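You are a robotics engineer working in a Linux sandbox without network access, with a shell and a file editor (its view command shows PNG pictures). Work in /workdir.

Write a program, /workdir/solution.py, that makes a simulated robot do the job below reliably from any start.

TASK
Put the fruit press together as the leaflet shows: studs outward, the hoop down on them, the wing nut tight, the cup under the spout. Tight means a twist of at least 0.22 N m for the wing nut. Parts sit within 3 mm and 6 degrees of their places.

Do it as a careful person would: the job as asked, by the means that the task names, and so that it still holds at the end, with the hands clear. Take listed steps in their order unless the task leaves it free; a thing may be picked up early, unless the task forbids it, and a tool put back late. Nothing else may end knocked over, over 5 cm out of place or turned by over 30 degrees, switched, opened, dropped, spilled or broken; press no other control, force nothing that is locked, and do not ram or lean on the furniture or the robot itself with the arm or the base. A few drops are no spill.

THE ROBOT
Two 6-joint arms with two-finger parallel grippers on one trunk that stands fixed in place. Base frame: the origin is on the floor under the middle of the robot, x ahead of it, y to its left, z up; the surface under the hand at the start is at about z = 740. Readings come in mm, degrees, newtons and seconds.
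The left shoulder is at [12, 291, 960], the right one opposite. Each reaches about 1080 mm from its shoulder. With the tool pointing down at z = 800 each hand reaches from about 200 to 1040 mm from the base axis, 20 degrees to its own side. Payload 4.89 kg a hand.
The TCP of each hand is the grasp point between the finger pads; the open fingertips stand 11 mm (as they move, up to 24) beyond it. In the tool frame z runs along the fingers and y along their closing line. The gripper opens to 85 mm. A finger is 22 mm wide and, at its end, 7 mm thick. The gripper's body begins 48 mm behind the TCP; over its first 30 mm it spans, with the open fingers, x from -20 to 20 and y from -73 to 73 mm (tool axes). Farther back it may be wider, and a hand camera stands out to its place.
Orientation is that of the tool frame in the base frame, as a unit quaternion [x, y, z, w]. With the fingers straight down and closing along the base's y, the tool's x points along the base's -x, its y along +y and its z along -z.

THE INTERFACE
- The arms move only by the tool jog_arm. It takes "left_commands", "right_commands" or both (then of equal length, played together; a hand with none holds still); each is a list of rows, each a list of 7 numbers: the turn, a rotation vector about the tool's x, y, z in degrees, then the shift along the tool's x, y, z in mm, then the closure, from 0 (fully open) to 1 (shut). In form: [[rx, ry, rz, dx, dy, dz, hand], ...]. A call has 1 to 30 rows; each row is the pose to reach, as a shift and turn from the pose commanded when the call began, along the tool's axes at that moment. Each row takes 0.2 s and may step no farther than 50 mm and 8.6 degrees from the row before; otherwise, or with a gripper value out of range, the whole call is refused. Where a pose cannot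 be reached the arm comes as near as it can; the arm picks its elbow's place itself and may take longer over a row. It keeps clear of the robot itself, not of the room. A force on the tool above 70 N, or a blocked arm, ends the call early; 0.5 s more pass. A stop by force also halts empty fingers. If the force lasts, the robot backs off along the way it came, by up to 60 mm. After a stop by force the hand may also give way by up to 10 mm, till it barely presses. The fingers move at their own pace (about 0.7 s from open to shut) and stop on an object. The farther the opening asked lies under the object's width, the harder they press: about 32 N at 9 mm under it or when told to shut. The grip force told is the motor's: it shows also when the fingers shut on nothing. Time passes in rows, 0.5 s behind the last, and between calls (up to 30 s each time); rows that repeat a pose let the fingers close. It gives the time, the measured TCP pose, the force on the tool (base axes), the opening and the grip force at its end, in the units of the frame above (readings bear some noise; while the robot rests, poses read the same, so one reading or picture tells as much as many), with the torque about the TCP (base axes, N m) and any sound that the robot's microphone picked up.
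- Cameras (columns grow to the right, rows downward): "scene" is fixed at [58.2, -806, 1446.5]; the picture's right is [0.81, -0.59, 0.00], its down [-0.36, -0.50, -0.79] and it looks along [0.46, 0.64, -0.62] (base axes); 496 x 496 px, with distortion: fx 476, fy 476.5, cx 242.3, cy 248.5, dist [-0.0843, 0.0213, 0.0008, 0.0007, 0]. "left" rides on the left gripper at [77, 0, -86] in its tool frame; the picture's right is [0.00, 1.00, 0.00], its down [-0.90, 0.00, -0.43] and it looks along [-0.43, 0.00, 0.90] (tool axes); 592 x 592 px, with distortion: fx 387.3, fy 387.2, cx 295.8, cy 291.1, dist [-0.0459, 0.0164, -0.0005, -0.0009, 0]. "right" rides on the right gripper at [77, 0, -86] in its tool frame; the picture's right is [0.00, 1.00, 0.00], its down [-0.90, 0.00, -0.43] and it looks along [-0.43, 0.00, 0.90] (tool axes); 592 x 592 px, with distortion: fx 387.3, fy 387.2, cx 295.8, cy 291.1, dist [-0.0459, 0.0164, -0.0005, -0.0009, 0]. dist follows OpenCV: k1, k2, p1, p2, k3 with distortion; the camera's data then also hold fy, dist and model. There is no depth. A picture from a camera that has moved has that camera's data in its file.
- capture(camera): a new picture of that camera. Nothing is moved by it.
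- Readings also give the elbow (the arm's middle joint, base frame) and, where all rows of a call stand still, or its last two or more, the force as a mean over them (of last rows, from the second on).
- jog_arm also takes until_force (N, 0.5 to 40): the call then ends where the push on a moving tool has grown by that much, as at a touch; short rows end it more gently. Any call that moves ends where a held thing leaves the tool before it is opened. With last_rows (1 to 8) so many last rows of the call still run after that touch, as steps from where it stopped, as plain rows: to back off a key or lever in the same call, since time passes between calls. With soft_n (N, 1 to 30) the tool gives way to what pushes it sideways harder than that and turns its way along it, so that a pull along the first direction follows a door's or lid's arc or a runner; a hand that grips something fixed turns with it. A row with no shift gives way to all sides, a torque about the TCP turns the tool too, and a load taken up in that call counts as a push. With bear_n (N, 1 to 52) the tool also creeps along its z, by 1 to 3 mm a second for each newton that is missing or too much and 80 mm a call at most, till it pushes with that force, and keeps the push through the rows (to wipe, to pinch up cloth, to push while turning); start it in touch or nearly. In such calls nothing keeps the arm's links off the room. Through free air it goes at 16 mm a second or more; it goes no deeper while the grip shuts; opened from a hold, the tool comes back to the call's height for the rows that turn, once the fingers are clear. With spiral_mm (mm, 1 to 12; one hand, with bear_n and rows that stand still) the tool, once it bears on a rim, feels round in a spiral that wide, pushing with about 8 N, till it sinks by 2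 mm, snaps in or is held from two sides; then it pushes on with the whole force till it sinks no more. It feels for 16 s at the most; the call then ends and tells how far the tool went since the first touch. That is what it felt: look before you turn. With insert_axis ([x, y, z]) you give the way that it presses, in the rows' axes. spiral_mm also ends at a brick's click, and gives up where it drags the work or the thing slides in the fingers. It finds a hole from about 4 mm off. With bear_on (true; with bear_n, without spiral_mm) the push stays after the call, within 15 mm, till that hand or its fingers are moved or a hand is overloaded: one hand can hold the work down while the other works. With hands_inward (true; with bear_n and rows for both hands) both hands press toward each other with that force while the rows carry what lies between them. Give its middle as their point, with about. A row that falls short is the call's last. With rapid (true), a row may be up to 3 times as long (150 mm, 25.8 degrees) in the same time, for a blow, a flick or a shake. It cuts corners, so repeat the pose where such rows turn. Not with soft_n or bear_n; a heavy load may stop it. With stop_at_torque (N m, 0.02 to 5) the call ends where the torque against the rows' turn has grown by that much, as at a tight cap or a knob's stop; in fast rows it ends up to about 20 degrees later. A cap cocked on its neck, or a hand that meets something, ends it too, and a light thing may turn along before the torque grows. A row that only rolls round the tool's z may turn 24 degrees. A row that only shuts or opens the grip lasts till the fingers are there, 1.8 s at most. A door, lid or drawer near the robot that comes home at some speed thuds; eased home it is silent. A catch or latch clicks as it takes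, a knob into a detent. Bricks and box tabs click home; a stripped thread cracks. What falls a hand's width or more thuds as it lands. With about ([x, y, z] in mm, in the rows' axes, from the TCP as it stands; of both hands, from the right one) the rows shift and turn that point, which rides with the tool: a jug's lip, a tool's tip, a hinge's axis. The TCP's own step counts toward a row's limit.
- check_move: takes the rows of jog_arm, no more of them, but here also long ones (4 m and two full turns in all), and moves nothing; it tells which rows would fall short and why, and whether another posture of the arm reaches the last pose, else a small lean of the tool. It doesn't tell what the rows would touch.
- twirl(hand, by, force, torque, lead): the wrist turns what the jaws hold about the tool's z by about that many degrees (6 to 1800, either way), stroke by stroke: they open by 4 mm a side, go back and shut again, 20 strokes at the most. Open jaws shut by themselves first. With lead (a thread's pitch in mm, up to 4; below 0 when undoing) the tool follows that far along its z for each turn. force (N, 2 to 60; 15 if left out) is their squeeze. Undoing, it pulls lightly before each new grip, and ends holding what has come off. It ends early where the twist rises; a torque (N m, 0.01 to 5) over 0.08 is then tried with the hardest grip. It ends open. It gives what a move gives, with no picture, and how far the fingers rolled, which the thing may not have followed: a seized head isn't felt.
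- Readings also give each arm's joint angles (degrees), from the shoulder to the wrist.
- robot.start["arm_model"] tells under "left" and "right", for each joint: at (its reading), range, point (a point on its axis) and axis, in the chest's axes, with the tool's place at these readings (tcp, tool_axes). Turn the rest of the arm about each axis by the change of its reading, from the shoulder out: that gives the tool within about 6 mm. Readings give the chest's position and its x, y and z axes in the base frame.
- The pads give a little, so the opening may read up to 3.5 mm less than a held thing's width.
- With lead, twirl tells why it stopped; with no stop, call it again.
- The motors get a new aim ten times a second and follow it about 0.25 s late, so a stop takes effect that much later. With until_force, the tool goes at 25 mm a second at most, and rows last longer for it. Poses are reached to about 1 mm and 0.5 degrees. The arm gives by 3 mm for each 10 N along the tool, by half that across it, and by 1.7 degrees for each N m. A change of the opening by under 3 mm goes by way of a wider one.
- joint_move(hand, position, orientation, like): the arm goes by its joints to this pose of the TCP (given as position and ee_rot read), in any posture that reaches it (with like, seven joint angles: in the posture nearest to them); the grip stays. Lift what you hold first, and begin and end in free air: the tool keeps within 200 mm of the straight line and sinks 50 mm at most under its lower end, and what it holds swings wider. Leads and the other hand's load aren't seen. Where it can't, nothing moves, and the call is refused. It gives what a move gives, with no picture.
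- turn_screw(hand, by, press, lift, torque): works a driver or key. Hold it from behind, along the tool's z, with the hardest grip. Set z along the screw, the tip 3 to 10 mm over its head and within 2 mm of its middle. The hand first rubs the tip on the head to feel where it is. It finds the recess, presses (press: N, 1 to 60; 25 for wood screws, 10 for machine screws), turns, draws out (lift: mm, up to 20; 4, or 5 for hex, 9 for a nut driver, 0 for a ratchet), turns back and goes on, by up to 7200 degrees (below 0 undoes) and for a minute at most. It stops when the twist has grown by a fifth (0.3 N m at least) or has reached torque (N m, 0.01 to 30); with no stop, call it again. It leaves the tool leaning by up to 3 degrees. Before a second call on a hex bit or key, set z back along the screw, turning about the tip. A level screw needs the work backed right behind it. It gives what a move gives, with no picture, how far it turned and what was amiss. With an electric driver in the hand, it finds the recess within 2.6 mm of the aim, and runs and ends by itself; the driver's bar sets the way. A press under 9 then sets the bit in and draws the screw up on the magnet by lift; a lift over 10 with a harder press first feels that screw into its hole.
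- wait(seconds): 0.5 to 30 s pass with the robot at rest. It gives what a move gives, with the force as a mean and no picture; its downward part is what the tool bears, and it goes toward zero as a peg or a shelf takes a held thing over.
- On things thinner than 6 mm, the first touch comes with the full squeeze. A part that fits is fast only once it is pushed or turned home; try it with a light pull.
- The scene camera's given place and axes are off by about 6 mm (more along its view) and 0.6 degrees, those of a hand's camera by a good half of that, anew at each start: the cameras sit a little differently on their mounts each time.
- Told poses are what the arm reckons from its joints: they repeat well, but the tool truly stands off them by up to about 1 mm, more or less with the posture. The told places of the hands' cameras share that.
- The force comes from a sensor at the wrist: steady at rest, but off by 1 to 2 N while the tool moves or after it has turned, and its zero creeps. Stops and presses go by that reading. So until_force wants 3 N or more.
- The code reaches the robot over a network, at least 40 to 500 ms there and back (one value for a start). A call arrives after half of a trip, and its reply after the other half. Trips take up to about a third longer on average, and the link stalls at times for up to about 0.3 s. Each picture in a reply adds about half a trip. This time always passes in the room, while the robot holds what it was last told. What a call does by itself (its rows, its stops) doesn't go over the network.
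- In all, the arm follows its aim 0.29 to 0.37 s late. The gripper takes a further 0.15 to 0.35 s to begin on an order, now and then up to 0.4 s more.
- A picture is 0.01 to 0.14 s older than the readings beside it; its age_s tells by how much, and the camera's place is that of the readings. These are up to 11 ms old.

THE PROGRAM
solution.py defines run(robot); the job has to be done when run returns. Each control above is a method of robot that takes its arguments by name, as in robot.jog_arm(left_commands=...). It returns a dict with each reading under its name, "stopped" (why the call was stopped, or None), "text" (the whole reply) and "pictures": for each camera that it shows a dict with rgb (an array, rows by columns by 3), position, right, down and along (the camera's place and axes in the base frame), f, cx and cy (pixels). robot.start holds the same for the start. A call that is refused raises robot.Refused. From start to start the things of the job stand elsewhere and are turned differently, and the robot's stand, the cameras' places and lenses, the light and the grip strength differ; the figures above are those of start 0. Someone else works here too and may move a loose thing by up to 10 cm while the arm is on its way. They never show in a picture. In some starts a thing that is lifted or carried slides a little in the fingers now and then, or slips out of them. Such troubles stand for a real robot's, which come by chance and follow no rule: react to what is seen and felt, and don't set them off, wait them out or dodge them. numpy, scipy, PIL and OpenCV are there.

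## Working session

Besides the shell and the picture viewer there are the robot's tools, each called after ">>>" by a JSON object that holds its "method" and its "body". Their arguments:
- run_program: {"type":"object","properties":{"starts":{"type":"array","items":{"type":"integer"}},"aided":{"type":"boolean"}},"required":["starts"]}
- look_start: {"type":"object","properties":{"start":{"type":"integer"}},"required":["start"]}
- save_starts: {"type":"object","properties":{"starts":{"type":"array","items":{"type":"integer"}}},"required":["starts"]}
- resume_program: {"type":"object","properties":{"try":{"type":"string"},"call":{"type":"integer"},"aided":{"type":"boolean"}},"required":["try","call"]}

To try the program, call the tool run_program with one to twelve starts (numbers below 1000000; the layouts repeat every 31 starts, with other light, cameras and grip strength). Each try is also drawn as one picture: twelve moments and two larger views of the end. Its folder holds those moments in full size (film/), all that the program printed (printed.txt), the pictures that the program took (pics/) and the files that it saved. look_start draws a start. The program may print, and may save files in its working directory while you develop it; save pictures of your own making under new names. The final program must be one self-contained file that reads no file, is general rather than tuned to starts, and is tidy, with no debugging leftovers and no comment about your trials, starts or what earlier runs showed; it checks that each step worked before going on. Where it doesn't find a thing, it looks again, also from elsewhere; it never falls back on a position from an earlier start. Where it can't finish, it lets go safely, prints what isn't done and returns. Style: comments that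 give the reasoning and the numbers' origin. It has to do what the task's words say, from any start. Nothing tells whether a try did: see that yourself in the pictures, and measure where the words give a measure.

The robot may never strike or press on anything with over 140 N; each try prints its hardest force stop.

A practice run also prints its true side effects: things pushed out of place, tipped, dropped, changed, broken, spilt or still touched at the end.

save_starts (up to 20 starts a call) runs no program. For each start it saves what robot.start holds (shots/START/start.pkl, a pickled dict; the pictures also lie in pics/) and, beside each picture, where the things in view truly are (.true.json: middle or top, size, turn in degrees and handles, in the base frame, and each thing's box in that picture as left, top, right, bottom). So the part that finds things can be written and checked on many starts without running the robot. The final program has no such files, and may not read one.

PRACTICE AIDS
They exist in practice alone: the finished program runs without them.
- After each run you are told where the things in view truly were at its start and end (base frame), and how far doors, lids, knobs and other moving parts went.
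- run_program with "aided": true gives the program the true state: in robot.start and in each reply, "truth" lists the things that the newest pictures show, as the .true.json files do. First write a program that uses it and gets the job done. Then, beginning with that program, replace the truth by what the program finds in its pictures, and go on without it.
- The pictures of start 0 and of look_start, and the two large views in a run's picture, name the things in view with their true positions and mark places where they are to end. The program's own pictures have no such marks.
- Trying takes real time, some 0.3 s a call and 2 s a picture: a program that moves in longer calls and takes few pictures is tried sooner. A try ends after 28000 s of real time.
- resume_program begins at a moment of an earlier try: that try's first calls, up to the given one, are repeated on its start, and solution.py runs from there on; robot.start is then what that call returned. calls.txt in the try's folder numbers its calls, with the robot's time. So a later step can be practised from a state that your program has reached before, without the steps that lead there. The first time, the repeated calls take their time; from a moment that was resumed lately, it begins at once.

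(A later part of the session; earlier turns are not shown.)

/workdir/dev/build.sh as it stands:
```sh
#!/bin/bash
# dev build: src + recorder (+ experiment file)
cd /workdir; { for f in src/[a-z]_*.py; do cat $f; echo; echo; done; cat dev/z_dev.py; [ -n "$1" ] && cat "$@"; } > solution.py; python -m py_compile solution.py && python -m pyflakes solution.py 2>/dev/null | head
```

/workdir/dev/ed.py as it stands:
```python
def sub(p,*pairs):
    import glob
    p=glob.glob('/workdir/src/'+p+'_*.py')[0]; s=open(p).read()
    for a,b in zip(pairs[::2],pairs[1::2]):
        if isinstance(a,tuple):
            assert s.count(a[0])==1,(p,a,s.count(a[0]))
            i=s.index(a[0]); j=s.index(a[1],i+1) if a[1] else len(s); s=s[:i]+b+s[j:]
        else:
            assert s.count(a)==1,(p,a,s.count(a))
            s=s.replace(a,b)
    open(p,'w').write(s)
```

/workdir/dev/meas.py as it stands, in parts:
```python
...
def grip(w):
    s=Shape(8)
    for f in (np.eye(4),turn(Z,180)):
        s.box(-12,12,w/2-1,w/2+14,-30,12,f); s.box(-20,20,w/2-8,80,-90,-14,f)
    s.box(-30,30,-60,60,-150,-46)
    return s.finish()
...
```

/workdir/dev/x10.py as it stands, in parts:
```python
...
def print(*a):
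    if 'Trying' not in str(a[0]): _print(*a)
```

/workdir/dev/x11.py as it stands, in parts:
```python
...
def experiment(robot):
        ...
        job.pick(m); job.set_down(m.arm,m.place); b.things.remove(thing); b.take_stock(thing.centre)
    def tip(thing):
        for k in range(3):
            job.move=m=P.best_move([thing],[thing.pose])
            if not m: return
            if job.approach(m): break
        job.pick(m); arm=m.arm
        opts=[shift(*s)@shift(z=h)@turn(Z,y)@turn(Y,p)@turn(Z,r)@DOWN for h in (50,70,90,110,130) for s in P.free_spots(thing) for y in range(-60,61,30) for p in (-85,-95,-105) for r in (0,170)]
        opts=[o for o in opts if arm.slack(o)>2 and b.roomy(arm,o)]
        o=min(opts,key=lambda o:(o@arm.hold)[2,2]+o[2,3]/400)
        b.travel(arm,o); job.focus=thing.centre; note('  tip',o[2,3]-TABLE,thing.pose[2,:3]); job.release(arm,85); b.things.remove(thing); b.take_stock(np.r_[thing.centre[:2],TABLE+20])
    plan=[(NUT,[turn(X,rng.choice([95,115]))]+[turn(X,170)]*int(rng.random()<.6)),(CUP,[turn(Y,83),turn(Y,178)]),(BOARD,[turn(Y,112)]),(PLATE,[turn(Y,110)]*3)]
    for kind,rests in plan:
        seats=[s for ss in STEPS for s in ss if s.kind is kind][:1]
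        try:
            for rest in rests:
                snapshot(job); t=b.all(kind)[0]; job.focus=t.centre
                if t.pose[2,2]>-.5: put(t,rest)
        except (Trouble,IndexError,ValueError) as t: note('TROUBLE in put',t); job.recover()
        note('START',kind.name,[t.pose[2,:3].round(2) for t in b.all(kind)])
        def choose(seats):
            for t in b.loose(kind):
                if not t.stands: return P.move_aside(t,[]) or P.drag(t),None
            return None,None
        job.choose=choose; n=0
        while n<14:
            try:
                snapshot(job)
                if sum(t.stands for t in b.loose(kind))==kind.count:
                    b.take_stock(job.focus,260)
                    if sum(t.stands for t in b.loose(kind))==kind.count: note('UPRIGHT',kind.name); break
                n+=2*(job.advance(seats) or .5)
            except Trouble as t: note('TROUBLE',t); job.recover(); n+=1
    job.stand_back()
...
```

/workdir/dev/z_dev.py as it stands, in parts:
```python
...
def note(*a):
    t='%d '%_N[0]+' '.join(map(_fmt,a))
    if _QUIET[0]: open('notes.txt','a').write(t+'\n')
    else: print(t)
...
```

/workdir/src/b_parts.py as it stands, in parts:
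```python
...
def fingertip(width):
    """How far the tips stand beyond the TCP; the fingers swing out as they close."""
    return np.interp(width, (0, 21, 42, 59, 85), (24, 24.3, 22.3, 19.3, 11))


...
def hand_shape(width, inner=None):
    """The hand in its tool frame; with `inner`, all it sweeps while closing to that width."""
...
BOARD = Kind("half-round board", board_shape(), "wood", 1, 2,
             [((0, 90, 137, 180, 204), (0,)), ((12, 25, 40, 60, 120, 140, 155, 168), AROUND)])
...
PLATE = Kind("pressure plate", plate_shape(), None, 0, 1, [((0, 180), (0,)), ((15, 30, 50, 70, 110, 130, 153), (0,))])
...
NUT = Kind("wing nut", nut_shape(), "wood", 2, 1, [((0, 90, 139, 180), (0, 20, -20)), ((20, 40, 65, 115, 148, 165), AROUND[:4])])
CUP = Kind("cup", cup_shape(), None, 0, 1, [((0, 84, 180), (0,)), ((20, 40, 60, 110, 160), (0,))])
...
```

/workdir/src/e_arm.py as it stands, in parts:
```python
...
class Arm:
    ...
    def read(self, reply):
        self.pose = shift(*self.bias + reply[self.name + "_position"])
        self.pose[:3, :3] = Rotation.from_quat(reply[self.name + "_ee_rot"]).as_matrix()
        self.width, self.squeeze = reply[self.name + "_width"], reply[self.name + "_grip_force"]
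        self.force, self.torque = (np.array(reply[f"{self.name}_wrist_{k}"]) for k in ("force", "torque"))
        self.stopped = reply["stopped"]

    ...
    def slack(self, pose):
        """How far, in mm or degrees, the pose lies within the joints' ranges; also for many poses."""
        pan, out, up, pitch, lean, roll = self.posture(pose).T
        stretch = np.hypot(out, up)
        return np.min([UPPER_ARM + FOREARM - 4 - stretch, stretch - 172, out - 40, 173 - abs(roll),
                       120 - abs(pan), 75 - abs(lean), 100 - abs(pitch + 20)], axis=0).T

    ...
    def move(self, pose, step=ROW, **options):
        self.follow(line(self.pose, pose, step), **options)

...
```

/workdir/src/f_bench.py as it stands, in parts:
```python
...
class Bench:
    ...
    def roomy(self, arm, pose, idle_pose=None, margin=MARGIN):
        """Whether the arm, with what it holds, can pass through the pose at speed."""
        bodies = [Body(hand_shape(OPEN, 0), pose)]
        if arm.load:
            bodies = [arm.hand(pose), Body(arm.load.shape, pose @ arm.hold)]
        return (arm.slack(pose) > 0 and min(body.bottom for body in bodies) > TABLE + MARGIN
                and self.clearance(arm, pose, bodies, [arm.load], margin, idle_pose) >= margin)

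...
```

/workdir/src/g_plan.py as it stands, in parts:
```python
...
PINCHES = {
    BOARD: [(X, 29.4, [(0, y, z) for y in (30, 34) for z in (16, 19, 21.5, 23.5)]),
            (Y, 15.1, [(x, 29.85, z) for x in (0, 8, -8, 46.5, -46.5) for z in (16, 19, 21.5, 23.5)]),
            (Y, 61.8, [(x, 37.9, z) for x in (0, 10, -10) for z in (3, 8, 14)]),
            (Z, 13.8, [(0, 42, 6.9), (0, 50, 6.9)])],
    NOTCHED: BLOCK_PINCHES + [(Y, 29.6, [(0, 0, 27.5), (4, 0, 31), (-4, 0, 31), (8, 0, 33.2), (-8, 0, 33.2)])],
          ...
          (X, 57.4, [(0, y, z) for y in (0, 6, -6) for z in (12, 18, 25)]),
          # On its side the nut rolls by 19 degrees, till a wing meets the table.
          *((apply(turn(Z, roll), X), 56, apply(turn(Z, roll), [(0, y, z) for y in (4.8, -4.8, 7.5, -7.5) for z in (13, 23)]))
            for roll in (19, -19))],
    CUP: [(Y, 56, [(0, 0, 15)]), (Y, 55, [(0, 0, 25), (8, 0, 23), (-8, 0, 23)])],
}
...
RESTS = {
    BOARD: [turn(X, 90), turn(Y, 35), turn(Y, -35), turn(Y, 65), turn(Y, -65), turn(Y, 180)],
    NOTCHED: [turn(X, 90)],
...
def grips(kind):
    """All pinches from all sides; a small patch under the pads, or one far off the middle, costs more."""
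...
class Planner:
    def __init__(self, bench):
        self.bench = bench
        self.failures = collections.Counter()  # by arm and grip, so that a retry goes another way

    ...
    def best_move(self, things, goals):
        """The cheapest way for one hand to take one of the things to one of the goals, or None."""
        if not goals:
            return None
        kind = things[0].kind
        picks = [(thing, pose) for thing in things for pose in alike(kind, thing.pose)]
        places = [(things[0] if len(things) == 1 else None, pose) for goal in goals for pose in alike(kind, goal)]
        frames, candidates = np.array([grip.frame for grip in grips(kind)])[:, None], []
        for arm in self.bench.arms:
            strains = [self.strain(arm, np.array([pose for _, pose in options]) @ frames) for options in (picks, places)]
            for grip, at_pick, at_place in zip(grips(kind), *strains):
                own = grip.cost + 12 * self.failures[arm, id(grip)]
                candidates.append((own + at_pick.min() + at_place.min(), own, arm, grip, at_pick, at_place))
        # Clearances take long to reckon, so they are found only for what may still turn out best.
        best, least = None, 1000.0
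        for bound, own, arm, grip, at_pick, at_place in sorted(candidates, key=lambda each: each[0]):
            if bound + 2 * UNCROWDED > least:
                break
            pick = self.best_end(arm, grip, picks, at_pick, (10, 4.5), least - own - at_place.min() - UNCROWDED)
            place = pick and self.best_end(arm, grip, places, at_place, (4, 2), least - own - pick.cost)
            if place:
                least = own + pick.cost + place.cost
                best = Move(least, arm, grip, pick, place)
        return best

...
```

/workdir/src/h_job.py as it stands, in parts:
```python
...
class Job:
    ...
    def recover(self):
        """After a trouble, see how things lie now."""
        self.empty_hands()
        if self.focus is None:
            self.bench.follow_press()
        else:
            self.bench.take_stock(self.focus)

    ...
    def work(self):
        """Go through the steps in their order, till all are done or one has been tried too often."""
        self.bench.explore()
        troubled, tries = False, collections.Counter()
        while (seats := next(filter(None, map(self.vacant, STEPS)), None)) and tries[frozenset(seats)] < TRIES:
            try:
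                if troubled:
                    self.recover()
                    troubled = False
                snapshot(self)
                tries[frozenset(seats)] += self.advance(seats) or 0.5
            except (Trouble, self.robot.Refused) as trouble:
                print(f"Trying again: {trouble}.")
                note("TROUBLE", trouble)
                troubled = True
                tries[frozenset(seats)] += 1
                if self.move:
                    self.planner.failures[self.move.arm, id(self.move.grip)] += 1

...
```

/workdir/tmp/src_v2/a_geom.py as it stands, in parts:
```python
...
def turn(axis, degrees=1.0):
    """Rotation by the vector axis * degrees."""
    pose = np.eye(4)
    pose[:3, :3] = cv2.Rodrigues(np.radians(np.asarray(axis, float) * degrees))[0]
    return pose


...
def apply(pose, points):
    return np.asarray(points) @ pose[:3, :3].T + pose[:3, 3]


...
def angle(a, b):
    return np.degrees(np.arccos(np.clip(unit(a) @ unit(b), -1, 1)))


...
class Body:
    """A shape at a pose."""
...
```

View /workdir/tmp/a.png

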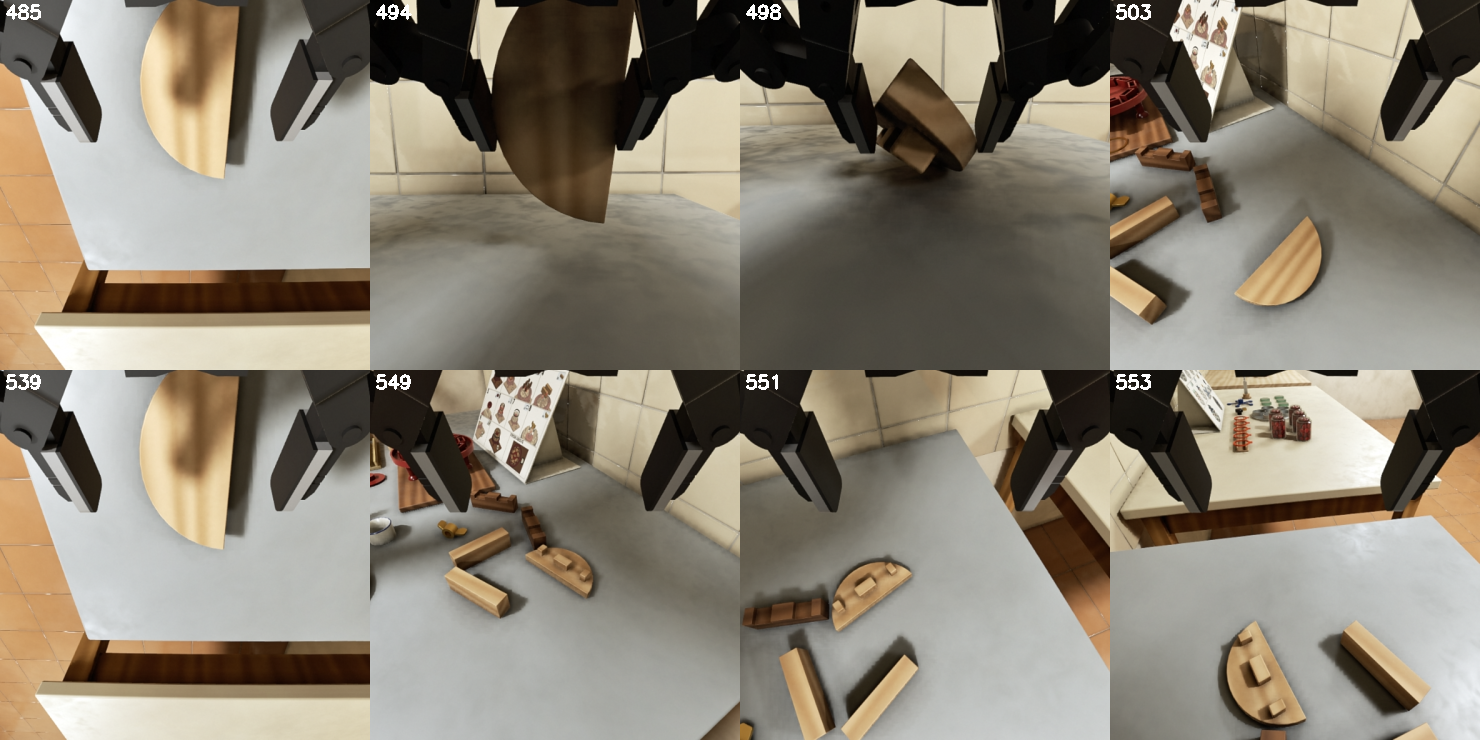

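```bash
cd /workdir && cat src/d_find.py; cat tmp/flip.py
```

```text
# --------------------------------------------------------------------------
# Finding things: colour says where a thing can be, edge directions rank the
# poses there, and the best of these are fitted and must be well confirmed.
# --------------------------------------------------------------------------

GRID = 4.0  # mm; about three pixels from a viewing distance
SEEN = 0.4  # share of confirmed edges; a true pose has 0.5 to 0.8, chance under 0.3


def yaws(kind, rest=np.eye(4)):
    """The rest turned about the vertical, in steps that move its ends by about 7 mm."""
    fold = kind.fold if abs(rest[2, 2]) > 0.999 else 1
    if fold == 0:
        return [rest]
    reach = norm(apply(rest, kind.shape.corners - kind.shape.centre)[:, :2]).max()
    count = int(np.ceil(2 * np.pi * reach / 7.5 / fold))
    return [turn(Z, 360 / fold * k / count) @ rest for k in range(count)]


def colour_share(views, covers, colour, low, cells, farthest=800):
    """For each cell of a grid, the share of the pictures that show the colour there."""
    nx, ny, nz = cells
    votes, voters = np.zeros((2, nz, nx, ny), np.float32)
    rows, columns = np.ogrid[:nx, :ny]
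    for view, cover in zip(views, covers):
        both = np.dstack([cv2.dilate(np.float32(view.likeness(colour)), np.ones((5, 5))), cover])
        matrix = view.matrix
        for k in range(nz):
            warp = np.c_[GRID * matrix[:, 1], GRID * matrix[:, 0], apply(matrix, low + GRID * k * Z)]
            layer = cv2.warpPerspective(both, warp, (ny, nx), flags=cv2.INTER_NEAREST | cv2.WARP_INVERSE_MAP)
            depth = warp[2, 0] * columns + warp[2, 1] * rows + warp[2, 2]
            sees = (depth > 40) & (depth < np.minimum(layer[..., 1], farthest))
            votes[k] += sees * layer[..., 0]
            voters[k] += sees
    return np.moveaxis(votes / (voters + 0.05), 0, 2)


def plan_view(views, colour, height, farthest):
    """The colour's share on a level plane over all that the arms reach, and that plane's corner."""
    low = np.array([0, -1100, height])
    cells = int(1400 / GRID), int(2200 / GRID), 1
    return colour_share(views, [view.cover([]) for view in views], colour, low, cells, farthest)[..., 0], low


def table_top(views):
    """The room over the table: its edges are where most rows and columns of the grey area end."""
    share, low = plan_view(views, "grey", TABLE, 900)
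    bare = cv2.morphologyEx(np.uint8(share > 0.6), cv2.MORPH_OPEN, np.ones((3, 3)))
    labels = cv2.connectedComponents(bare)[1]
    sizes = np.bincount(labels.ravel(), bare.ravel())
    top = sizes[labels] >= 0.5 * sizes.max()
    edges = []
    for axis, area in enumerate((top, top.T)):
        area = area[:, area.any(0)]
        first, last = (np.convolve(np.bincount(a.argmax(0), minlength=3), (1, 2, 1), "same").argmax() for a in (area, area[::-1]))
        edges += [low[axis] + GRID * first, low[axis] + GRID * (len(area) - 1 - last)]
    return Body(Shape(200).box(*edges, TABLE - 100, TABLE + 400).finish(), np.eye(4))


def best_poses(views, covers, kind, rotation, places, count=30):
    """The best poses among the places, by how well edges in the pictures run along the thing's."""
    shape = kind.shape
    points, tangents, side_a, side_b = (apply(rotation, v[kind.edges]).astype(np.float32) for v in
                                        (shape.points, shape.tangents, shape.side_a, shape.side_b))
    # Edges along the thing and across it are summed apart: a rail of the rack has only the first.
    lengthwise = abs(shape.tangents[kind.edges, shape.size.argmax()]) > 0.7
    groups = np.c_[lengthwise, ~lengthwise].astype(np.float32)
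    total, seen = np.zeros((2, len(places), 2))
    for view, cover in zip(views, covers):
        pixels, depths = view.project(places + points.mean(0))
        size = view.lens[0, 0] * shape.radius / 2 / np.maximum(depths, 1)
        inside = np.all(abs(pixels - view.lens[:2, 2]) < view.lens[:2, 2] + size[:, None], 1)
        live = np.flatnonzero(inside & (depths > 60) & (total.sum(1) + 5 > 0.3 * seen.sum(1)))
        if len(live) == 0:
            continue
        matrix = view.matrix.astype(np.float32)
        ahead = tangents @ matrix[:, :3].T
        for batch in np.array_split(live, len(live) // 2000 + 1):
            to_eye = (view.eye - places[batch]).astype(np.float32)
            rays = apply(matrix, places[batch].astype(np.float32))[:, None] + points @ matrix[:, :3].T
            pixels = rays[..., :2] / np.maximum(rays[..., 2:], 1)
            behind = lookup(cover, pixels)
            visible = (rays[..., 2] < behind) & (
                (to_eye @ side_a.T > np.sum(points * side_a, 1)) | (to_eye @ side_b.T > np.sum(points * side_b, 1)))
            dx, dy = (ahead[:, k] - pixels[..., k] * ahead[:, 2] for k in (0, 1))
            grain = lookup(view.grain, pixels)
            along = (grain[..., 0] * (dy * dy - dx * dx) - 2 * grain[..., 1] * dx * dy) / (dx * dx + dy * dy + 1)
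            # An edge against the bare table is rarely there by chance, so it counts more.
            total[batch] += along * visible * np.where(behind < FAR, 1, 1.5) @ groups
            seen[batch] += visible @ groups
    score = np.sort(total / (seen + 20)) @ (0.75, 0.25)
    best = []
    while len(best) < count and len(score) and score.max() > 0.08:
        place = places[score.argmax()]
        best.append((score.max(), shift(*place) @ rotation))
        score[norm(places - place) < 2.5 * GRID] = 0
    return best


class Search:
    """Looks for things within a box over the table, in a set of pictures."""

    def __init__(self, views, known, low, high, table):
        self.views, self.known, self.table = views, list(known), table
        self.debug = DEBUG  # DEV
        self.low = np.array(low, float)
        self.cells = np.ceil((np.array(high) - self.low) / GRID).astype(int) + 1
        self.covers = [view.cover(self.known) for view in views]
        self.wood = colour_share(self.views, self.covers, "wood", self.low, self.cells)
        self.tops = np.full(self.cells[:2], TABLE)  # how high the known things are around each place
        self.explain(self.known)

    def explain(self, bodies):
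        """Known things take up their room, hide what is behind, and their edges speak for nothing else."""
        for cells in np.array_split(np.argwhere(self.wood > 0.3), 8):
            points = self.low + GRID * cells
            taken = self.table.distance(points, 50) > 25
            for body in bodies:
                taken |= body.distance(points, 1) < 0.1
            self.wood[tuple(cells[taken].T)] = 0
        for x, y, z in (point for body in bodies if body.kind is not LEAFLET for point in body.cloud):
            i, j = np.maximum(((x, y) - self.low[:2]) // GRID, -5).astype(int)
            patch = self.tops[max(0, i - 4):i + 5, max(0, j - 4):j + 5]
            np.maximum(patch, z, out=patch)
        for view, cover in zip(self.views, self.covers):
            np.minimum(cover, view.cover(bodies), out=cover)
            for match in (m for body in bodies for m in matches(body, [view], self.known, 2)):
                step = 0.65 * match.body.shape.spacing * match.body.shape.tangents[match.which] @ match.body.pose[:3, :3].T
                ends = view.project(np.stack([match.points() - step, match.points() + step], 1))[0]
                cv2.polylines(cover, list(np.round(ends).astype(np.int32)), False, 0, 3)

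    def confirmed(self, thing):
        """Whether two pictures or more show edges of the thing's own, and in all directions: rails alone won't do."""
        views = best_views(thing, self.views)
        # A notched block has nearly all edges of a plain one, but a plain one lacks a good quarter of a notched one's.
        if thing.kind is PLAIN and thing.stands and support(Thing(NOTCHED, thing.pose), views, self.known) > thing.support - 0.1:
            return False
        shown, due, witnesses = np.zeros((3, 3)), np.eye(3), 0
        for match in matches(thing, views, self.known, 3):
            own = lookup(self.covers[self.views.index(match.view)], match.pixels) > 0
            slopes, weights, lengths = match.slopes(np.eye(4))[:, :3], match.residuals(1.2)[1] * own, match.lengths * own
            shown += slopes.T @ (slopes * weights[:, None])
            due += slopes.T @ (slopes * lengths[:, None])
            witnesses += weights.sum() > 0.3 * lengths.sum() + 5
        weakest = np.linalg.eigvals(np.linalg.solve(due, shown)).real.min()
        self.debug.append((thing, weakest, witnesses))  # DEV
        return witnesses > 1 and (weakest > 0.3 or thing.kind in (LEAFLET, RACK))

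    def places(self, kind, rotation, level):
        """Where the thing can be, turned that way and standing on that level."""
        height = level - apply(rotation, kind.shape.corners)[:, 2].min()
        skin = apply(rotation, kind.skin if kind.colour else [(0, 0, 0)])
        layer = max(0, int(round((height + skin[0, 2] - self.low[2]) / GRID)))
        possible = self.wood[:, :, layer:layer + 1] > (0.45 if kind.colour else -1)
        places = np.r_[self.low[:2] - skin[0, :2], height] + GRID * np.argwhere(possible)
        if level > TABLE + 10:  # something must be under it
            cells = np.clip((places + skin.mean(0) - self.low)[:, :2] // GRID, 0, self.cells[:2] - 1).astype(int)
            places = places[self.tops[tuple(cells.T)] > level - 5]
        if kind.colour is None:
            return places[self.table.distance(places, 50) < 0]
        lack = np.zeros(len(places))
        for n, point in enumerate(skin if len(places) else ()):
            cell = np.clip(np.round((places + point - self.low) / GRID).astype(int), 0, self.cells - 1)
            lack += 1 - self.wood[tuple(cell.T)]
            keep = lack < 0.7 + 0.17 * n
            places, lack = places[keep], lack[keep]
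        return places

    def find(self, kind, count, rotations, levels, play=STANDING):
        """Up to `count` well confirmed things that run into nothing."""
        ranked = [each for rotation in rotations for each in best_poses(
            self.views, self.covers, kind, rotation, np.vstack([self.places(kind, rotation, level) for level in levels]))]
        candidates = (Thing(kind, pose) for _, pose in sorted(ranked, key=lambda each: -each[0])[:3000])
        found, spots = [], []
        for _ in range(4):  # a few at a time, since the first few nearly always do
            tried = []
            for thing in candidates:
                if sum(norm(thing.centre - spot) < 20 for spot in spots) < 3 and self.free(thing, 5):
                    spots.append(thing.centre)
                    settle(thing, self.views, self.known, play, (7, 3))
                    tried.append(thing)
                    if len(tried) >= 4 * (count - len(found)) + 5:
                        break
            for thing in sorted(tried, key=lambda each: -each.support):
                if thing.support > SEEN and self.free(thing, 3) and self.confirmed(thing):
                    found.append(thing)
                    self.known.append(thing)
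                    self.explain([thing])
                if len(found) == count:
                    return found
        return found

    def free(self, thing, slack):
        """Whether the thing can be there: borne by something, and within nothing but a thin rail of the rack."""
        if thing.bottom < TABLE - slack or self.table.distance(thing.centre[None], 50)[0] > 20:
            return False
        if any(thing.clearance(other, 0) < -slack - 3 * (other.kind is RACK) or norm(thing.centre - other.centre) < 8
               for other in self.known):
            return False
        return thing.bottom < TABLE + 2 * slack or any(o.distance(thing.cloud, 9).min() < 2 * slack for o in self.known)

    def standing(self, kind, count):
        return self.find(kind, count, yaws(kind), (TABLE, TABLE + 10) if kind is STAVE else (TABLE,))

    def fallen(self, kind, count, levels):
        """Things in any other attitude: lying flat, and failing that, propped on something."""
        found = []
        for tilts, spins in kind.tumbles:
            if len(found) < count:
                rests = [turn(X, tilt) @ turn(Z, spin) for tilt in tilts for spin in spins]
                rotations = [rotation for rest in rests for rotation in yaws(kind, rest)]
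                found += self.find(kind, count - len(found), rotations, levels, ANYHOW)
        return found


def best_views(body, views, count=5):
    """The pictures that show most of the body, and from closest."""
    points = body.cloud[::len(body.shape.cloud) // 20]
    worth = [view.shows(points).mean() / norm(view.eye - body.centre) for view in views]
    return [views[i] for i in np.argsort(worth)[::-1][:count] if worth[i] > 0.3 * max(worth)]


def settle(thing, views, others, play, reaches, frame=None):
    """Fit the thing to the pictures; of a stave, try all four ways round."""
    views = best_views(thing, views)
    fit([thing], views, others, play, reaches, frame)
    thing.support = support(thing, views, others)
    if thing.kind in (PLAIN, HOOP) and thing.pose[2, 2] < -0.1:  # these are the same either way up
        thing.pose = thing.pose @ about(thing.shape.centre, turn(Y, 180))
    if thing.kind is STAVE and thing.support > 0.25:
        first, results = thing.pose, []
        for k, flip in enumerate(STAVE_FLIPS):
            thing.pose = first @ flip
            if k:
                fit([thing], views, others, play, (5, 3), frame)
            share = support(thing, views, others)
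            # Earlier evidence speaks for the way it was; and a stud cannot be in the table.
            merit = (10 * share + sum(stud_evidence(thing, view, others) for view in views)
                     + (k == 0) * min(thing.lead, 3) - 0.5 * max(0, TABLE - 1.5 - thing.bottom))
            results.append((merit, share, thing.pose))
        results.sort(key=lambda each: -each[0])
        _, thing.support, thing.pose = results[0]
        thing.lead = results[0][0] - results[1][0]


def reconsider(thing, views, others):
    """Try the poses that a fallen thing is easily taken for: it rolled about its length, or the nut spun or flipped."""
    start, views, fits = thing.pose, best_views(thing, views), []
    changes = [about(thing.shape.centre, turn(np.eye(3)[thing.shape.size.argmax()], roll)) for roll in (0, 25, -25, 50, -50, 180)]
    if thing.kind is NUT:
        changes = [about(10.3 * Z, turn(Z, spin) @ turn(X, flip)) for flip in (0, 180) for spin in range(0, 180, 20)]
    for change in changes:
        thing.pose = start @ change
        fit([thing], views, others, ANYHOW, (8, 4, 3))
        fits.append((support(thing, views, others) - 0.03 * bool(fits), thing.pose))
    thing.pose = max(fits, key=lambda each: each[0])[1]


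def red_disc(views):
    """Where the pictures show most of a red disc as big as the tray, and how much of it."""
    red, low = plan_view(views, "red", TABLE + TRAY_FLOOR + 6, 3000)
    disc = cv2.getStructuringElement(cv2.MORPH_ELLIPSE, (int(220 / GRID),) * 2).astype(np.float32)
    share = cv2.filter2D(red, -1, disc / disc.sum(), borderType=cv2.BORDER_CONSTANT)
    best = np.argwhere(share >= share.max() - 0.02).mean(0)
    return low + GRID * np.r_[best, 0], share.max()


def press_poses(views, near, reach):
    """The likeliest poses of the press within reach of a point."""
    covers = [view.cover([]) for view in views]
    steps = np.arange(-reach, reach + 1, GRID)
    places = np.array([(near[0] + x, near[1] + y, TABLE) for x in steps for y in steps])
    ranked = [each for rotation in yaws(PRESS) for each in best_poses(views, covers, PRESS, rotation, places, 2)]
    return [pose for _, pose in sorted(ranked, key=lambda each: -each[0])[:5]]


def press_in(view, near):
    """The press as one picture shows it, or None."""
    tried = [Thing(PRESS, pose) for pose in press_poses([view], near, 32)]
    for press in tried:
        settle(press, [view], [], (8, 8, 8, 0.6, 0.6, 10), (10, 6, 3))
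    return max((press for press in tried if press.support > SEEN), key=lambda press: press.support, default=None)


def calibrate(sightings):
    """One pose of the press, and the cameras' mounts, that explain how each picture shows it.

    A mount's error turns with the hand and the press does not, so pictures
    from several sides tell them apart.
    """
    views = [view for view, _ in sightings]
    adjust = with_cameras(views)
    plays = np.ravel([STANDING] + [each.play for each in adjust])
    points = PRESS.shape.points[PRESS.edges]
    seen = np.array([view.project(apply(press.pose, points))[0] for view, press in sightings])
    start = upright(sightings[0][1].pose)
    press = Thing(PRESS, start)

    def misfit(steps):
        press.pose = start @ twist(steps[:6])
        for each, step in zip(adjust, steps[6:].reshape(-1, 6)):
            each.correction = twist(step)
        errors = [view.project(apply(press.pose, points))[0] for view in views] - seen
        return np.r_[errors.ravel() / EDGE_NOISE, steps / plays]

    misfit(least_squares(misfit, 0 * plays, x_scale=plays).x)
    fit([press], views, [], STANDING, (4, 3), adjust=adjust)
    return press


def with_cameras(views):
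    return list({view.camera: None for view in views}) + views
exec(open('/workdir/dev/lib.py').read())
note=lambda *a:None
def chain(job,thing,seats):
    out=[]
    for k in range(5):
        t=time.time(); move,seat=job.choose(seats)
        if not move: out.append('NONE %.0fs'%(time.time()-t)); break
        th=move.pick.thing
        out.append('%s%s w%g %.0f/%.0f -> %s c%.0f %.0fs'%('' if th is thing else th.kind.name+' ',move.arm.name[0],move.grip.width,angle((move.pick.pose@move.grip.frame)[:3,2],-Z),angle((move.place.pose@move.grip.frame)[:3,2],-Z),'SEAT' if seat else '%.0f'%angle(move.place.pose[:3,2],Z),move.cost,time.time()-t))
        if seat and th is thing: break
        th.seat=seat
        th.pose=upright(move.place.pose) if 10<angle(move.place.pose[:3,2],Z)<75 else move.place.pose
    return ' | '.join(out)
if __name__=='__main__':
  print({k.name:len(grips(k)) for k in PINCHES})
  for r,n,kind,rests in (('031_start1120',370,PLATE,[None,turn(X,153)]),('031_start1125',190,PLATE,[None]),('031_start1130',253,PLATE,[None]),('031_start1100',111,BOARD,[None,turn(X,180),turn(X,204),turn(X,90)]),
      ('031_start1121',702,NUT,[turn(X,180),turn(X,139),turn(X,90),turn(X,90)@turn(Z,20)]),('031_start1121',882,CUP,[turn(X,180),turn(X,83)])):
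    for rest in rests:
        job=jobat(r,n); thing=job.bench.loose(kind)[0]
        if rest is not None:
            rest=turn(Z,40)@rest; thing.pose=shift(*(thing.centre-apply(rest,thing.shape.centre))[:2],TABLE-Body(thing.shape,rest).bottom)@rest
        print(r[-4:],kind.name,'%.0f'%angle(thing.pose[:3,2],Z),chain(job,thing,next(filter(None,map(job.vacant,STEPS[-1:] if kind is CUP else STEPS)))),flush=True)
```

```bash
cd /workdir && cat > tmp/e.py <<'E'
exec(open('dev/ed.py').read())
sub('g','''          # On its side the nut rolls by 19 degrees, till a wing meets the table.
          *((apply(turn(Z, roll), X), 56, apply(turn(Z, roll), [(0, y, z) for y in (4.8, -4.8, 7.5, -7.5) for z in (13, 23)]))
            for roll in (19, -19))],
''','''          # On its side the nut rolls by 19 degrees, till a wing meets the table: a pad must nearly touch that to catch the wing.
          *((apply(turn(Z, roll), X), 55.6, apply(turn(Z, roll), [(0, 10.5, 19.5), (0, 9.7, 19.5), (0, 5.2, 11.5), (0, 4.6, 11.5), (0, 3, 11.7)]))
            for roll in (19, -19))],
''',
'BOARD: [turn(X, 90), turn(Y, 35), turn(Y, -35), turn(Y, 65), turn(Y, -65), turn(Y, 180)],','BOARD: [turn(X, 90), turn(X, 141), turn(X, 180)],')
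E
python tmp/e.py; cat > tmp/q.py <<'E'
exec(open('dev/lib.py').read())
for g in grips(NUT)[::2]:
    if g.width==55.6:
        for roll in (19,-19):
            f=turn(X,-90)@turn(Z,-roll)@g.frame
            if abs(f[2,1])<.01 and angle(f[:3,2],-Z)<64: print(roll,apply(f,fingertip(56)*Z).round(1),round(angle(f[:3,2],-Z)*np.sign(-f[1,2])),round(g.cost,1),round(Body(hand_shape(66,56),f).bottom+12.3,1))
E
python tmp/q.py; sed -i "s/'031_start1120',370,PLATE,\[None,turn(X,153)\]),('031_start1125',190,PLATE,\[None\]),('031_start1130',253,PLATE,\[None\]),//; s/in (((/in ((/" tmp/flip.py; python tmp/flip.py
```

```text
19 [ -0.   19.5 -10.4] 30 30.2 -3.6
19 [ -0.   19.5 -10.4] 15 28.7 -1.0
19 [ -0.   19.5 -10.4] 0 39.6 1.9
19 [  0.   19.5 -10.4] -15 28.7 -1.0
19 [ -0.   19.5 -10.4] -30 30.2 -3.6
19 [ 0.  19.5 -9.6] 30 31.5 -2.8
19 [-0.  19.5 -9.6] 15 30.4 -0.2
19 [-0.  19.5 -9.6] 0 27.8 2.7
19 [ 0.  19.5 -9.6] -15 30.4 -0.2
19 [ 0.  19.5 -9.6] -30 31.5 -2.8
19 [-0.  11.6 -5.2] 60 28.9 -27.8
19 [ 0.  11.5 -5.2] 45 27.9 -0.6
19 [-0.  11.6 -4.6] 60 28.4 -27.2
19 [-0.  11.8 -3. ] 60 30.2 -25.6
19 [ 0.  11.7 -3. ] 45 29.9 1.6
-19 [ -0.   19.5 -10.4] 30 36.2 -3.6
-19 [  0.   19.5 -10.4] 15 34.7 -1.0
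-19 [  0.   19.5 -10.4] 0 45.6 1.9
-19 [  0.   19.5 -10.4] -15 34.7 -1.0
-19 [  0.   19.5 -10.4] -30 36.2 -3.6
-19 [-0.  19.5 -9.6] 30 37.5 -2.8
-19 [-0.  19.5 -9.6] 15 36.4 -0.2
-19 [ 0.  19.5 -9.6] 0 33.8 2.7
-19 [ 0.  19.5 -9.6] -15 36.4 -0.2
-19 [-0.  19.5 -9.6] -30 37.5 -2.8
-19 [ 0.  11.6 -5.2] 60 34.5 -27.8
-19 [-0.  11.5 -5.2] 45 33.9 -0.6
-19 [ 0.  11.6 -4.6] 60 34.9 -27.2
-19 [ 0.  11.8 -3. ] 60 36.2 -25.6
-19 [-0.  11.7 -3. ] 45 35.9 1.6
{'half-round board': 474, 'notched block': 724, 'plain block': 692, 'pressure plate': 272, 'stave': 1160, 'hoop': 22, 'wing nut': 492, 'cup': 104}
1100 half-round board 137 r w0 0/0 -> 137 c2 8s | r w13.8 61/45 -> 90 c68 1s | r w29.4 45/45 -> SEAT c48 0s
1100 half-round board 180 r w61.8 0/39 -> 141 c46 0s | r w13.8 51/0 -> 90 c49 0s | r w29.4 45/45 -> SEAT c48 0s
1100 half-round board 156 r w61.8 24/39 -> 141 c50 0s | r w13.8 51/0 -> 90 c49 0s | r w29.4 45/45 -> SEAT c48 0s
1100 half-round board 90 r w29.4 45/45 -> SEAT c50 0s
1121 wing nut 180 r w57.4 30/60 -> 90 c58 1s | r w57.4 45/45 -> SEAT c55 0s
1121 wing nut 139 r w57.4 11/60 -> 90 c50 2s | r w57.4 45/45 -> SEAT c55 0s
1121 wing nut 90 r w57.4 0/54 -> 36 c49 5s | r w24.6 0/0 -> SEAT c26 0s
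1121 wing nut 90 r w55.6 1/56 -> 36 c71 1s | r w24.6 0/0 -> SEAT c26 0s
1121 cup 180 r w55 60/37 -> 83 c58 2s | r w55 53/30 -> SEAT c48 1s
1121 cup 83 r w55 53/30 -> SEAT c47 2s
```

```bash
cd /workdir && cat > tmp/q.py <<'E'
exec(open('dev/lib.py').read())
for w in (55.6,55.2):
  PINCHES[NUT]=[(apply(turn(Z,19),X),w,apply(turn(Z,19),[(0,y,z) for y in (2,2.5,3,4,4.5,5,7,7.5) for z in (11,12,13)]))]; grips.cache_clear(); o=[]
  for g in grips(NUT)[::2]:
    f=turn(X,-90)@turn(Z,-19)@g.frame; b=Body(hand_shape(66,56),f).bottom+12.3
    if angle(f[:3,2],-Z)<64 and b>1: o.append('%s:%d c%.0f b%.1f'%(apply(f,fingertip(w)*Z).round(1)[1:],round(angle(f[:3,2],-Z)*np.sign(-f[1,2])),g.cost,b))
  print(w,o)
E
python tmp/q.py
```

```text
55.6 ['[11. -3.]:45 c18 b1.6', '[12. -3.]:45 c18 b1.6', '[13. -3.]:45 c18 b1.6', '[12. -7.]:15 c19 b2.5', '[13. -7.]:15 c19 b2.5', '[11.  -7.5]:15 c19 b2.0', '[12.  -7.5]:15 c18 b2.0', '[13.  -7.5]:15 c18 b2.0']
55.2 ['[11. -3.]:45 c18 b1.6', '[12. -3.]:45 c18 b1.6', '[13. -3.]:45 c18 b1.6', '[12. -7.]:15 c19 b2.6', '[13. -7.]:15 c19 b2.6', '[11.  -7.5]:15 c19 b2.1', '[12.  -7.5]:15 c18 b2.1', '[13.  -7.5]:15 c18 b2.1']
```

```bash
cd /workdir && cat > tmp/e.py <<'E'
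exec(open('dev/ed.py').read())
sub('g','''55.6, apply(turn(Z, roll), [(0, 10.5, 19.5), (0, 9.7, 19.5), (0, 5.2, 11.5), (0, 4.6, 11.5), (0, 3, 11.7)]))''','''55.6, apply(turn(Z, roll), [(0, 10.7, 19), (0, 9.8, 19), (0, 8, 12), (0, 3, 12)]))''',
'self.failures = collections.Counter()  # by arm and grip, so that a retry goes another way','self.failures = []  # the moves that went wrong, so that a retry goes another way',
'''                own = grip.cost + 12 * self.failures[arm, id(grip)]
''','''                # Mirror images of a grip cost the same, and may fail for the same reason.
                own = grip.cost + sum(12 if failed.arm is arm and failed.grip is grip else 3
                                      for failed in self.failures if abs(failed.grip.cost - grip.cost) < 1e-6)
''')
sub('h','self.planner.failures[self.move.arm, id(self.move.grip)] += 1','self.planner.failures.append(self.move)')
s=open('dev/x11.py').read()
s=s.replace('(50,70,90,110,130)','(70,90,110,130,150,170)').replace('r in (0,170)','r in (0,150,-150)').replace("opts=[o for o in opts if arm.slack(o)>2 and b.roomy(arm,o)]","opts=[o for o in opts if arm.slack(o)>2]")
s=s.replace("o=min(opts,key=lambda o:(o@arm.hold)[2,2]+o[2,3]/400)","o=[o for o in sorted(opts,key=lambda o:(o@arm.hold)[2,2]+o[2,3]/400) if b.roomy(arm,o)][0]")
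s=s.replace("plan=[(NUT,[turn(X,rng.choice([95,115]))]+[turn(X,170)]*int(rng.random()<.6)),(CUP,[turn(Y,83),turn(Y,178)]),(BOARD,[turn(Y,112)]),(PLATE,[turn(Y,110)]*3)]","plan=[(NUT,[turn(X,95)]),(PLATE,[turn(Y,110)]*3),(BOARD,[turn(Y,112)]*2),(NUT,[turn(X,170)])]")
s=s.replace("note('TROUBLE in put',t); job.recover()","note('TROUBLE in put',t); rec()").replace("note('TROUBLE',t); job.recover()","note('TROUBLE',t); P.failures.append(job.move); rec()")
s=s.replace("    def tip(thing):","""    def rec():
        for k in range(3):
            try: return job.recover()
            except Trouble as t: note('TROUBLE in rec',t)
    def tip(thing):""")
open('dev/x11.py','w').write(s)
E
python tmp/e.py; cat > tmp/q.py <<'E'
exec(open('dev/lib.py').read())
o=[]
for g in grips(NUT)[::2]:
    f=turn(X,-90)@turn(Z,-19)@g.frame; b=Body(hand_shape(66,56),f).bottom+12.3
    if angle(f[:3,2],-Z)<64 and b>.7: o.append('%g %s:%d c%.0f b%.1f'%(g.width,apply(f,fingertip(56)*Z).round(1)[1:],round(angle(f[:3,2],-Z)*np.sign(-f[1,2])),g.cost,b))
print(o)
E
python tmp/q.py; dev/build.sh dev/x11.py
```

```text
['55.6 [ 19.  -10.6]:0 c40 b1.7', '55.6 [19.  -9.7]:0 c28 b2.6', '55.6 [12.  -7.9]:15 c30 b1.5', '55.6 [12. -3.]:45 c30 b1.6']
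```

```bash
cd /workdir && sed -i 's/(0, 10.7, 19), (0, 9.8, 19)/(0, 10.3, 19), (0, 9.5, 19)/' src/g_plan.py && python tmp/q.py; dev/build.sh dev/x11.py
```

```text
['55.6 [ 19.  -10.2]:0 c40 b2.1', '55.6 [19.  -9.4]:0 c28 b2.9', '55.6 [12.  -7.9]:15 c30 b1.5', '55.6 [12. -3.]:45 c30 b1.6']
```

>>> {"method": "run_program", "body": {"starts": [1118,1120,1121,1119,1130], "aided": true}}

```text
start 1118: the program ran to its end; ended at 1267 s after 401 calls; force stops 0; side effects: none; picture: runs/034_start1118/film.png
truly, at the start (base frame, mm): press base middle [613.0, -26.0, 825.0], turned -94.0 degrees; basket stave middle [437.0, 459.0, 789.0], turned -7.0 degrees; basket stave middle [498.0, 331.0, 789.0], turned -46.0 degrees; basket stave middle [320.0, 223.0, 789.0], turned 87.0 degrees; basket stave middle [564.0, 430.0, 789.0], turned 18.0 degrees; basket stave middle [369.0, -162.0, 789.0], turned -8.0 degrees; basket stave middle [509.0, 441.0, 789.0], turned -98.0 degrees; basket stave middle [464.0, 418.0, 789.0], turned 155.0 degrees; basket stave middle [340.0, 167.0, 789.0], turned -162.0 degrees; basket stave middle [515.0, 238.0, 789.0], turned 129.0 degrees; basket stave middle [513.0, 190.0, 789.0], turned 151.0 degrees; iron hoop middle [645.0, 261.0, 748.0], turned -176.0 degrees; half round board middle [388.0, -380.0, 754.0], turned -90.0 degrees; notched block middle [689.0, -261.0, 757.0], turned -135.0 degrees; plain block middle [612.0, -409.0, 757.0], turned 100.0 degrees; half round board middle [479.0, -480.0, 754.0], turned 78.0 degrees
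truly, at the end (base frame, mm): press base middle [613.0, -26.0, 825.0], turned -94.0 degrees; basket stave middle [437.0, 459.0, 789.0], turned -7.0 degrees; basket stave middle [498.0, 331.0, 789.0], turned -46.0 degrees; basket stave middle [320.0, 223.0, 789.0], turned 87.0 degrees; basket stave middle [564.0, 430.0, 789.0], turned 18.0 degrees; basket stave middle [369.0, -162.0, 789.0], turned -8.0 degrees; basket stave middle [509.0, 441.0, 789.0], turned -98.0 degrees; basket stave middle [464.0, 418.0, 789.0], turned 155.0 degrees; basket stave middle [340.0, 167.0, 789.0], turned -162.0 degrees; basket stave middle [515.0, 238.0, 789.0], turned 129.0 degrees; basket stave middle [513.0, 190.0, 789.0], turned 151.0 degrees; iron hoop middle [645.0, 261.0, 748.0], turned -176.0 degrees; half round board middle [419.0, -551.0, 754.0], turned -60.0 degrees; notched block middle [689.0, -261.0, 757.0], turned -135.0 degrees; plain block middle [612.0, -409.0, 757.0], turned 100.0 degrees; half round board middle [733.0, -607.0, 771.0], turned -26.0 degrees

start 1120: the program ran to its end; ended at 1018 s after 424 calls; force stops 0; side effects: none; picture: runs/034_start1120/film.png
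truly, at the start (base frame, mm): press base middle [789.0, 20.0, 825.0], turned -87.0 degrees; basket stave middle [619.0, 196.0, 789.0], turned 80.0 degrees; basket stave middle [528.0, 390.0, 789.0], turned -57.0 degrees; basket stave middle [561.0, 552.0, 789.0], turned 129.0 degrees; basket stave middle [881.0, 216.0, 789.0], turned -44.0 degrees; basket stave middle [834.0, 504.0, 789.0], turned -158.0 degrees; basket stave middle [629.0, 553.0, 789.0], turned -92.0 degrees; basket stave middle [712.0, 519.0, 789.0], turned -26.0 degrees; basket stave middle [538.0, 257.0, 789.0], turned 17.0 degrees; basket stave middle [781.0, 521.0, 789.0], turned -101.0 degrees; basket stave middle [696.0, 226.0, 789.0], turned 95.0 degrees; iron hoop middle [814.0, 365.0, 748.0], turned -88.0 degrees; half round board middle [566.0, -213.0, 754.0], turned 83.0 degrees; notched block middle [839.0, -202.0, 757.0], turned -65.0 degrees; plain block middle [885.0, -341.0, 757.0], turned 162.0 degrees; half round board middle [696.0, -267.0, 754.0], turned -67.0 degrees
truly, at the end (base frame, mm): press base middle [789.0, 20.0, 825.0], turned -87.0 degrees; basket stave middle [619.0, 196.0, 789.0], turned 80.0 degrees; basket stave middle [528.0, 390.0, 789.0], turned -57.0 degrees; basket stave middle [561.0, 552.0, 789.0], turned 129.0 degrees; basket stave middle [881.0, 216.0, 789.0], turned -44.0 degrees; basket stave middle [834.0, 504.0, 789.0], turned -158.0 degrees; basket stave middle [629.0, 553.0, 789.0], turned -92.0 degrees; basket stave middle [712.0, 519.0, 789.0], turned -26.0 degrees; basket stave middle [538.0, 257.0, 789.0], turned 17.0 degrees; basket stave middle [781.0, 521.0, 789.0], turned -101.0 degrees; basket stave middle [696.0, 226.0, 789.0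], turned 95.0 degrees; iron hoop middle [814.0, 365.0, 748.0], turned -88.0 degrees; half round board middle [566.0, -213.0, 754.0], turned 83.0 degrees; notched block middle [839.0, -202.0, 757.0], turned -65.0 degrees; plain block middle [885.0, -341.0, 757.0], turned 162.0 degrees; half round board middle [696.0, -267.0, 754.0], turned -67.0 degrees

start 1121: the program ran to its end; ended at 772 s after 282 calls; force stops 0; side effects: none; picture: runs/034_start1121/film.png
truly, at the start (base frame, mm): press base middle [654.0, -131.0, 825.0], turned -94.0 degrees; basket stave middle [732.0, 90.0, 789.0], turned -22.0 degrees; basket stave middle [637.0, 318.0, 789.0], turned -154.0 degrees; basket stave middle [379.0, 127.0, 789.0], turned 48.0 degrees; basket stave middle [391.0, 273.0, 789.0], turned 77.0 degrees; basket stave middle [388.0, 74.0, 789.0], turned 103.0 degrees; basket stave middle [441.0, 394.0, 789.0], turned 49.0 degrees; basket stave middle [646.0, 130.0, 789.0], turned 46.0 degrees; basket stave middle [488.0, 205.0, 799.0], turned -89.0 degrees; basket stave middle [504.0, 388.0, 789.0], turned -120.0 degrees; basket stave middle [382.0, 197.0, 789.0], turned 5.0 degrees; iron hoop middle [771.0, 296.0, 748.0], turned 85.0 degrees; half round board middle [410.0, -429.0, 754.0], turned -96.0 degrees; notched block middle [458.0, -266.0, 757.0], turned -146.0 degrees; plain block middle [447.0, -594.0, 757.0], turned 96.0 degrees; half round board middle [514.0, -442.0, 754.0], turned -93.0 degrees
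truly, at the end (base frame, mm): press base middle [654.0, -131.0, 825.0], turned -94.0 degrees; basket stave middle [732.0, 90.0, 789.0], turned -22.0 degrees; basket stave middle [637.0, 318.0, 789.0], turned -154.0 degrees; basket stave middle [379.0, 127.0, 789.0], turned 48.0 degrees; basket stave middle [391.0, 273.0, 789.0], turned 77.0 degrees; basket stave middle [388.0, 74.0, 789.0], turned 103.0 degrees; basket stave middle [441.0, 394.0, 789.0], turned 49.0 degrees; basket stave middle [646.0, 130.0, 789.0], turned 46.0 degrees; basket stave middle [488.0, 205.0, 799.0], turned -89.0 degrees; basket stave middle [504.0, 388.0, 789.0], turned -120.0 degrees; basket stave middle [382.0, 197.0, 789.0], turned 5.0 degrees; iron hoop middle [771.0, 296.0, 748.0], turned 85.0 degrees; half round board middle [410.0, -429.0, 754.0], turned -96.0 degrees; notched block middle [458.0, -266.0, 757.0], turned -146.0 degrees; plain block middle [447.0, -594.0, 757.0], turned 96.0 degrees; half round board middle [791.0, -649.0, 754.0], turned -120.0 degrees

start 1119: the program ran to its end; ended at 437 s after 196 calls; force stops 0; side effects: none; picture: runs/034_start1119/film.png
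truly, at the start (base frame, mm): press base middle [794.0, -71.0, 825.0], turned -92.0 degrees; basket stave middle [728.0, 203.0, 789.0], turned -73.0 degrees; basket stave middle [560.0, 97.0, 789.0], turned -10.0 degrees; basket stave middle [611.0, 371.0, 799.0], turned 78.0 degrees; basket stave middle [795.0, 410.0, 789.0], turned -140.0 degrees; basket stave middle [754.0, 464.0, 789.0], turned 34.0 degrees; basket stave middle [656.0, 450.0, 789.0], turned 90.0 degrees; basket stave middle [711.0, 140.0, 789.0], turned 56.0 degrees; basket stave middle [587.0, 451.0, 789.0], turned -92.0 degrees; basket stave middle [537.0, 209.0, 789.0], turned -136.0 degrees; basket stave middle [704.0, 377.0, 789.0], turned -41.0 degrees; iron hoop middle [864.0, 254.0, 748.0], turned 170.0 degrees; half round board middle [569.0, -384.0, 754.0], turned 91.0 degrees; notched block middle [825.0, -289.0, 757.0], turned -122.0 degrees; plain block middle [812.0, -386.0, 757.0], turned -124.0 degrees; half round board middle [676.0, -487.0, 754.0], turned 68.0 degrees
truly, at the end (base frame, mm): press base middle [794.0, -71.0, 825.0], turned -92.0 degrees; basket stave middle [728.0, 203.0, 789.0], turned -73.0 degrees; basket stave middle [560.0, 97.0, 789.0], turned -10.0 degrees; basket stave middle [611.0, 371.0, 799.0], turned 78.0 degrees; basket stave middle [795.0, 410.0, 789.0], turned -140.0 degrees; basket stave middle [754.0, 464.0, 789.0], turned 34.0 degrees; basket stave middle [656.0, 450.0, 789.0], turned 90.0 degrees; basket stave middle [711.0, 140.0, 789.0], turned 56.0 degrees; basket stave middle [587.0, 451.0, 789.0], turned -92.0 degrees; basket stave middle [537.0, 209.0, 789.0], turned -136.0 degrees; basket stave middle [704.0, 377.0, 789.0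], turned -41.0 degrees; iron hoop middle [864.0, 254.0, 748.0], turned 170.0 degrees; half round board middle [569.0, -385.0, 754.0], turned 91.0 degrees; notched block middle [825.0, -289.0, 757.0], turned -122.0 degrees; plain block middle [812.0, -386.0, 757.0], turned -124.0 degrees; half round board middle [678.0, -486.0, 754.0], turned 73.0 degrees

start 1130: the program ran to its end; ended at 1097 s after 402 calls; force stops 0; side effects: none; picture: runs/034_start1130/film.png
truly, at the start (base frame, mm): press base middle [800.0, 28.0, 825.0], turned -85.0 degrees; basket stave middle [517.0, 355.0, 789.0], turned -145.0 degrees; basket stave middle [577.0, 579.0, 789.0], turned 113.0 degrees; basket stave middle [853.0, 506.0, 789.0], turned -115.0 degrees; basket stave middle [531.0, 298.0, 789.0], turned -22.0 degrees; basket stave middle [548.0, 214.0, 789.0], turned 7.0 degrees; basket stave middle [713.0, 232.0, 789.0], turned -94.0 degrees; basket stave middle [645.0, 582.0, 789.0], turned -37.0 degrees; basket stave middle [801.0, 239.0, 789.0], turned 106.0 degrees; basket stave middle [799.0, 533.0, 789.0], turned -43.0 degrees; basket stave middle [526.0, 463.0, 789.0], turned -67.0 degrees; iron hoop middle [795.0, 365.0, 748.0], turned -90.0 degrees; half round board middle [566.0, -204.0, 754.0], turned -85.0 degrees; notched block middle [928.0, -263.0, 757.0], turned 13.0 degrees; plain block middle [743.0, -200.0, 757.0], turned -66.0 degrees; half round board middle [637.0, -377.0, 754.0], turned 5.0 degrees
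truly, at the end (base frame, mm): press base middle [800.0, 28.0, 825.0], turned -85.0 degrees; basket stave middle [517.0, 355.0, 789.0], turned -145.0 degrees; basket stave middle [577.0, 579.0, 789.0], turned 113.0 degrees; basket stave middle [853.0, 506.0, 789.0], turned -115.0 degrees; basket stave middle [531.0, 298.0, 789.0], turned -22.0 degrees; basket stave middle [548.0, 214.0, 789.0], turned 7.0 degrees; basket stave middle [713.0, 232.0, 789.0], turned -94.0 degrees; basket stave middle [645.0, 582.0, 789.0], turned -37.0 degrees; basket stave middle [801.0, 239.0, 789.0], turned 106.0 degrees; basket stave middle [799.0, 533.0, 789.0], turned -43.0 degrees; basket stave middle [526.0, 463.0, 789.0], turned -67.0 degrees; iron hoop middle [795.0, 365.0, 748.0], turned -90.0 degrees; half round board middle [566.0, -204.0, 754.0], turned -85.0 degrees; notched block middle [928.0, -263.0, 757.0], turned 13.0 degrees; plain block middle [743.0, -200.0, 757.0], turned -66.0 degrees; half round board middle [743.0, -500.0, 754.0], turned 120.0 degrees
```

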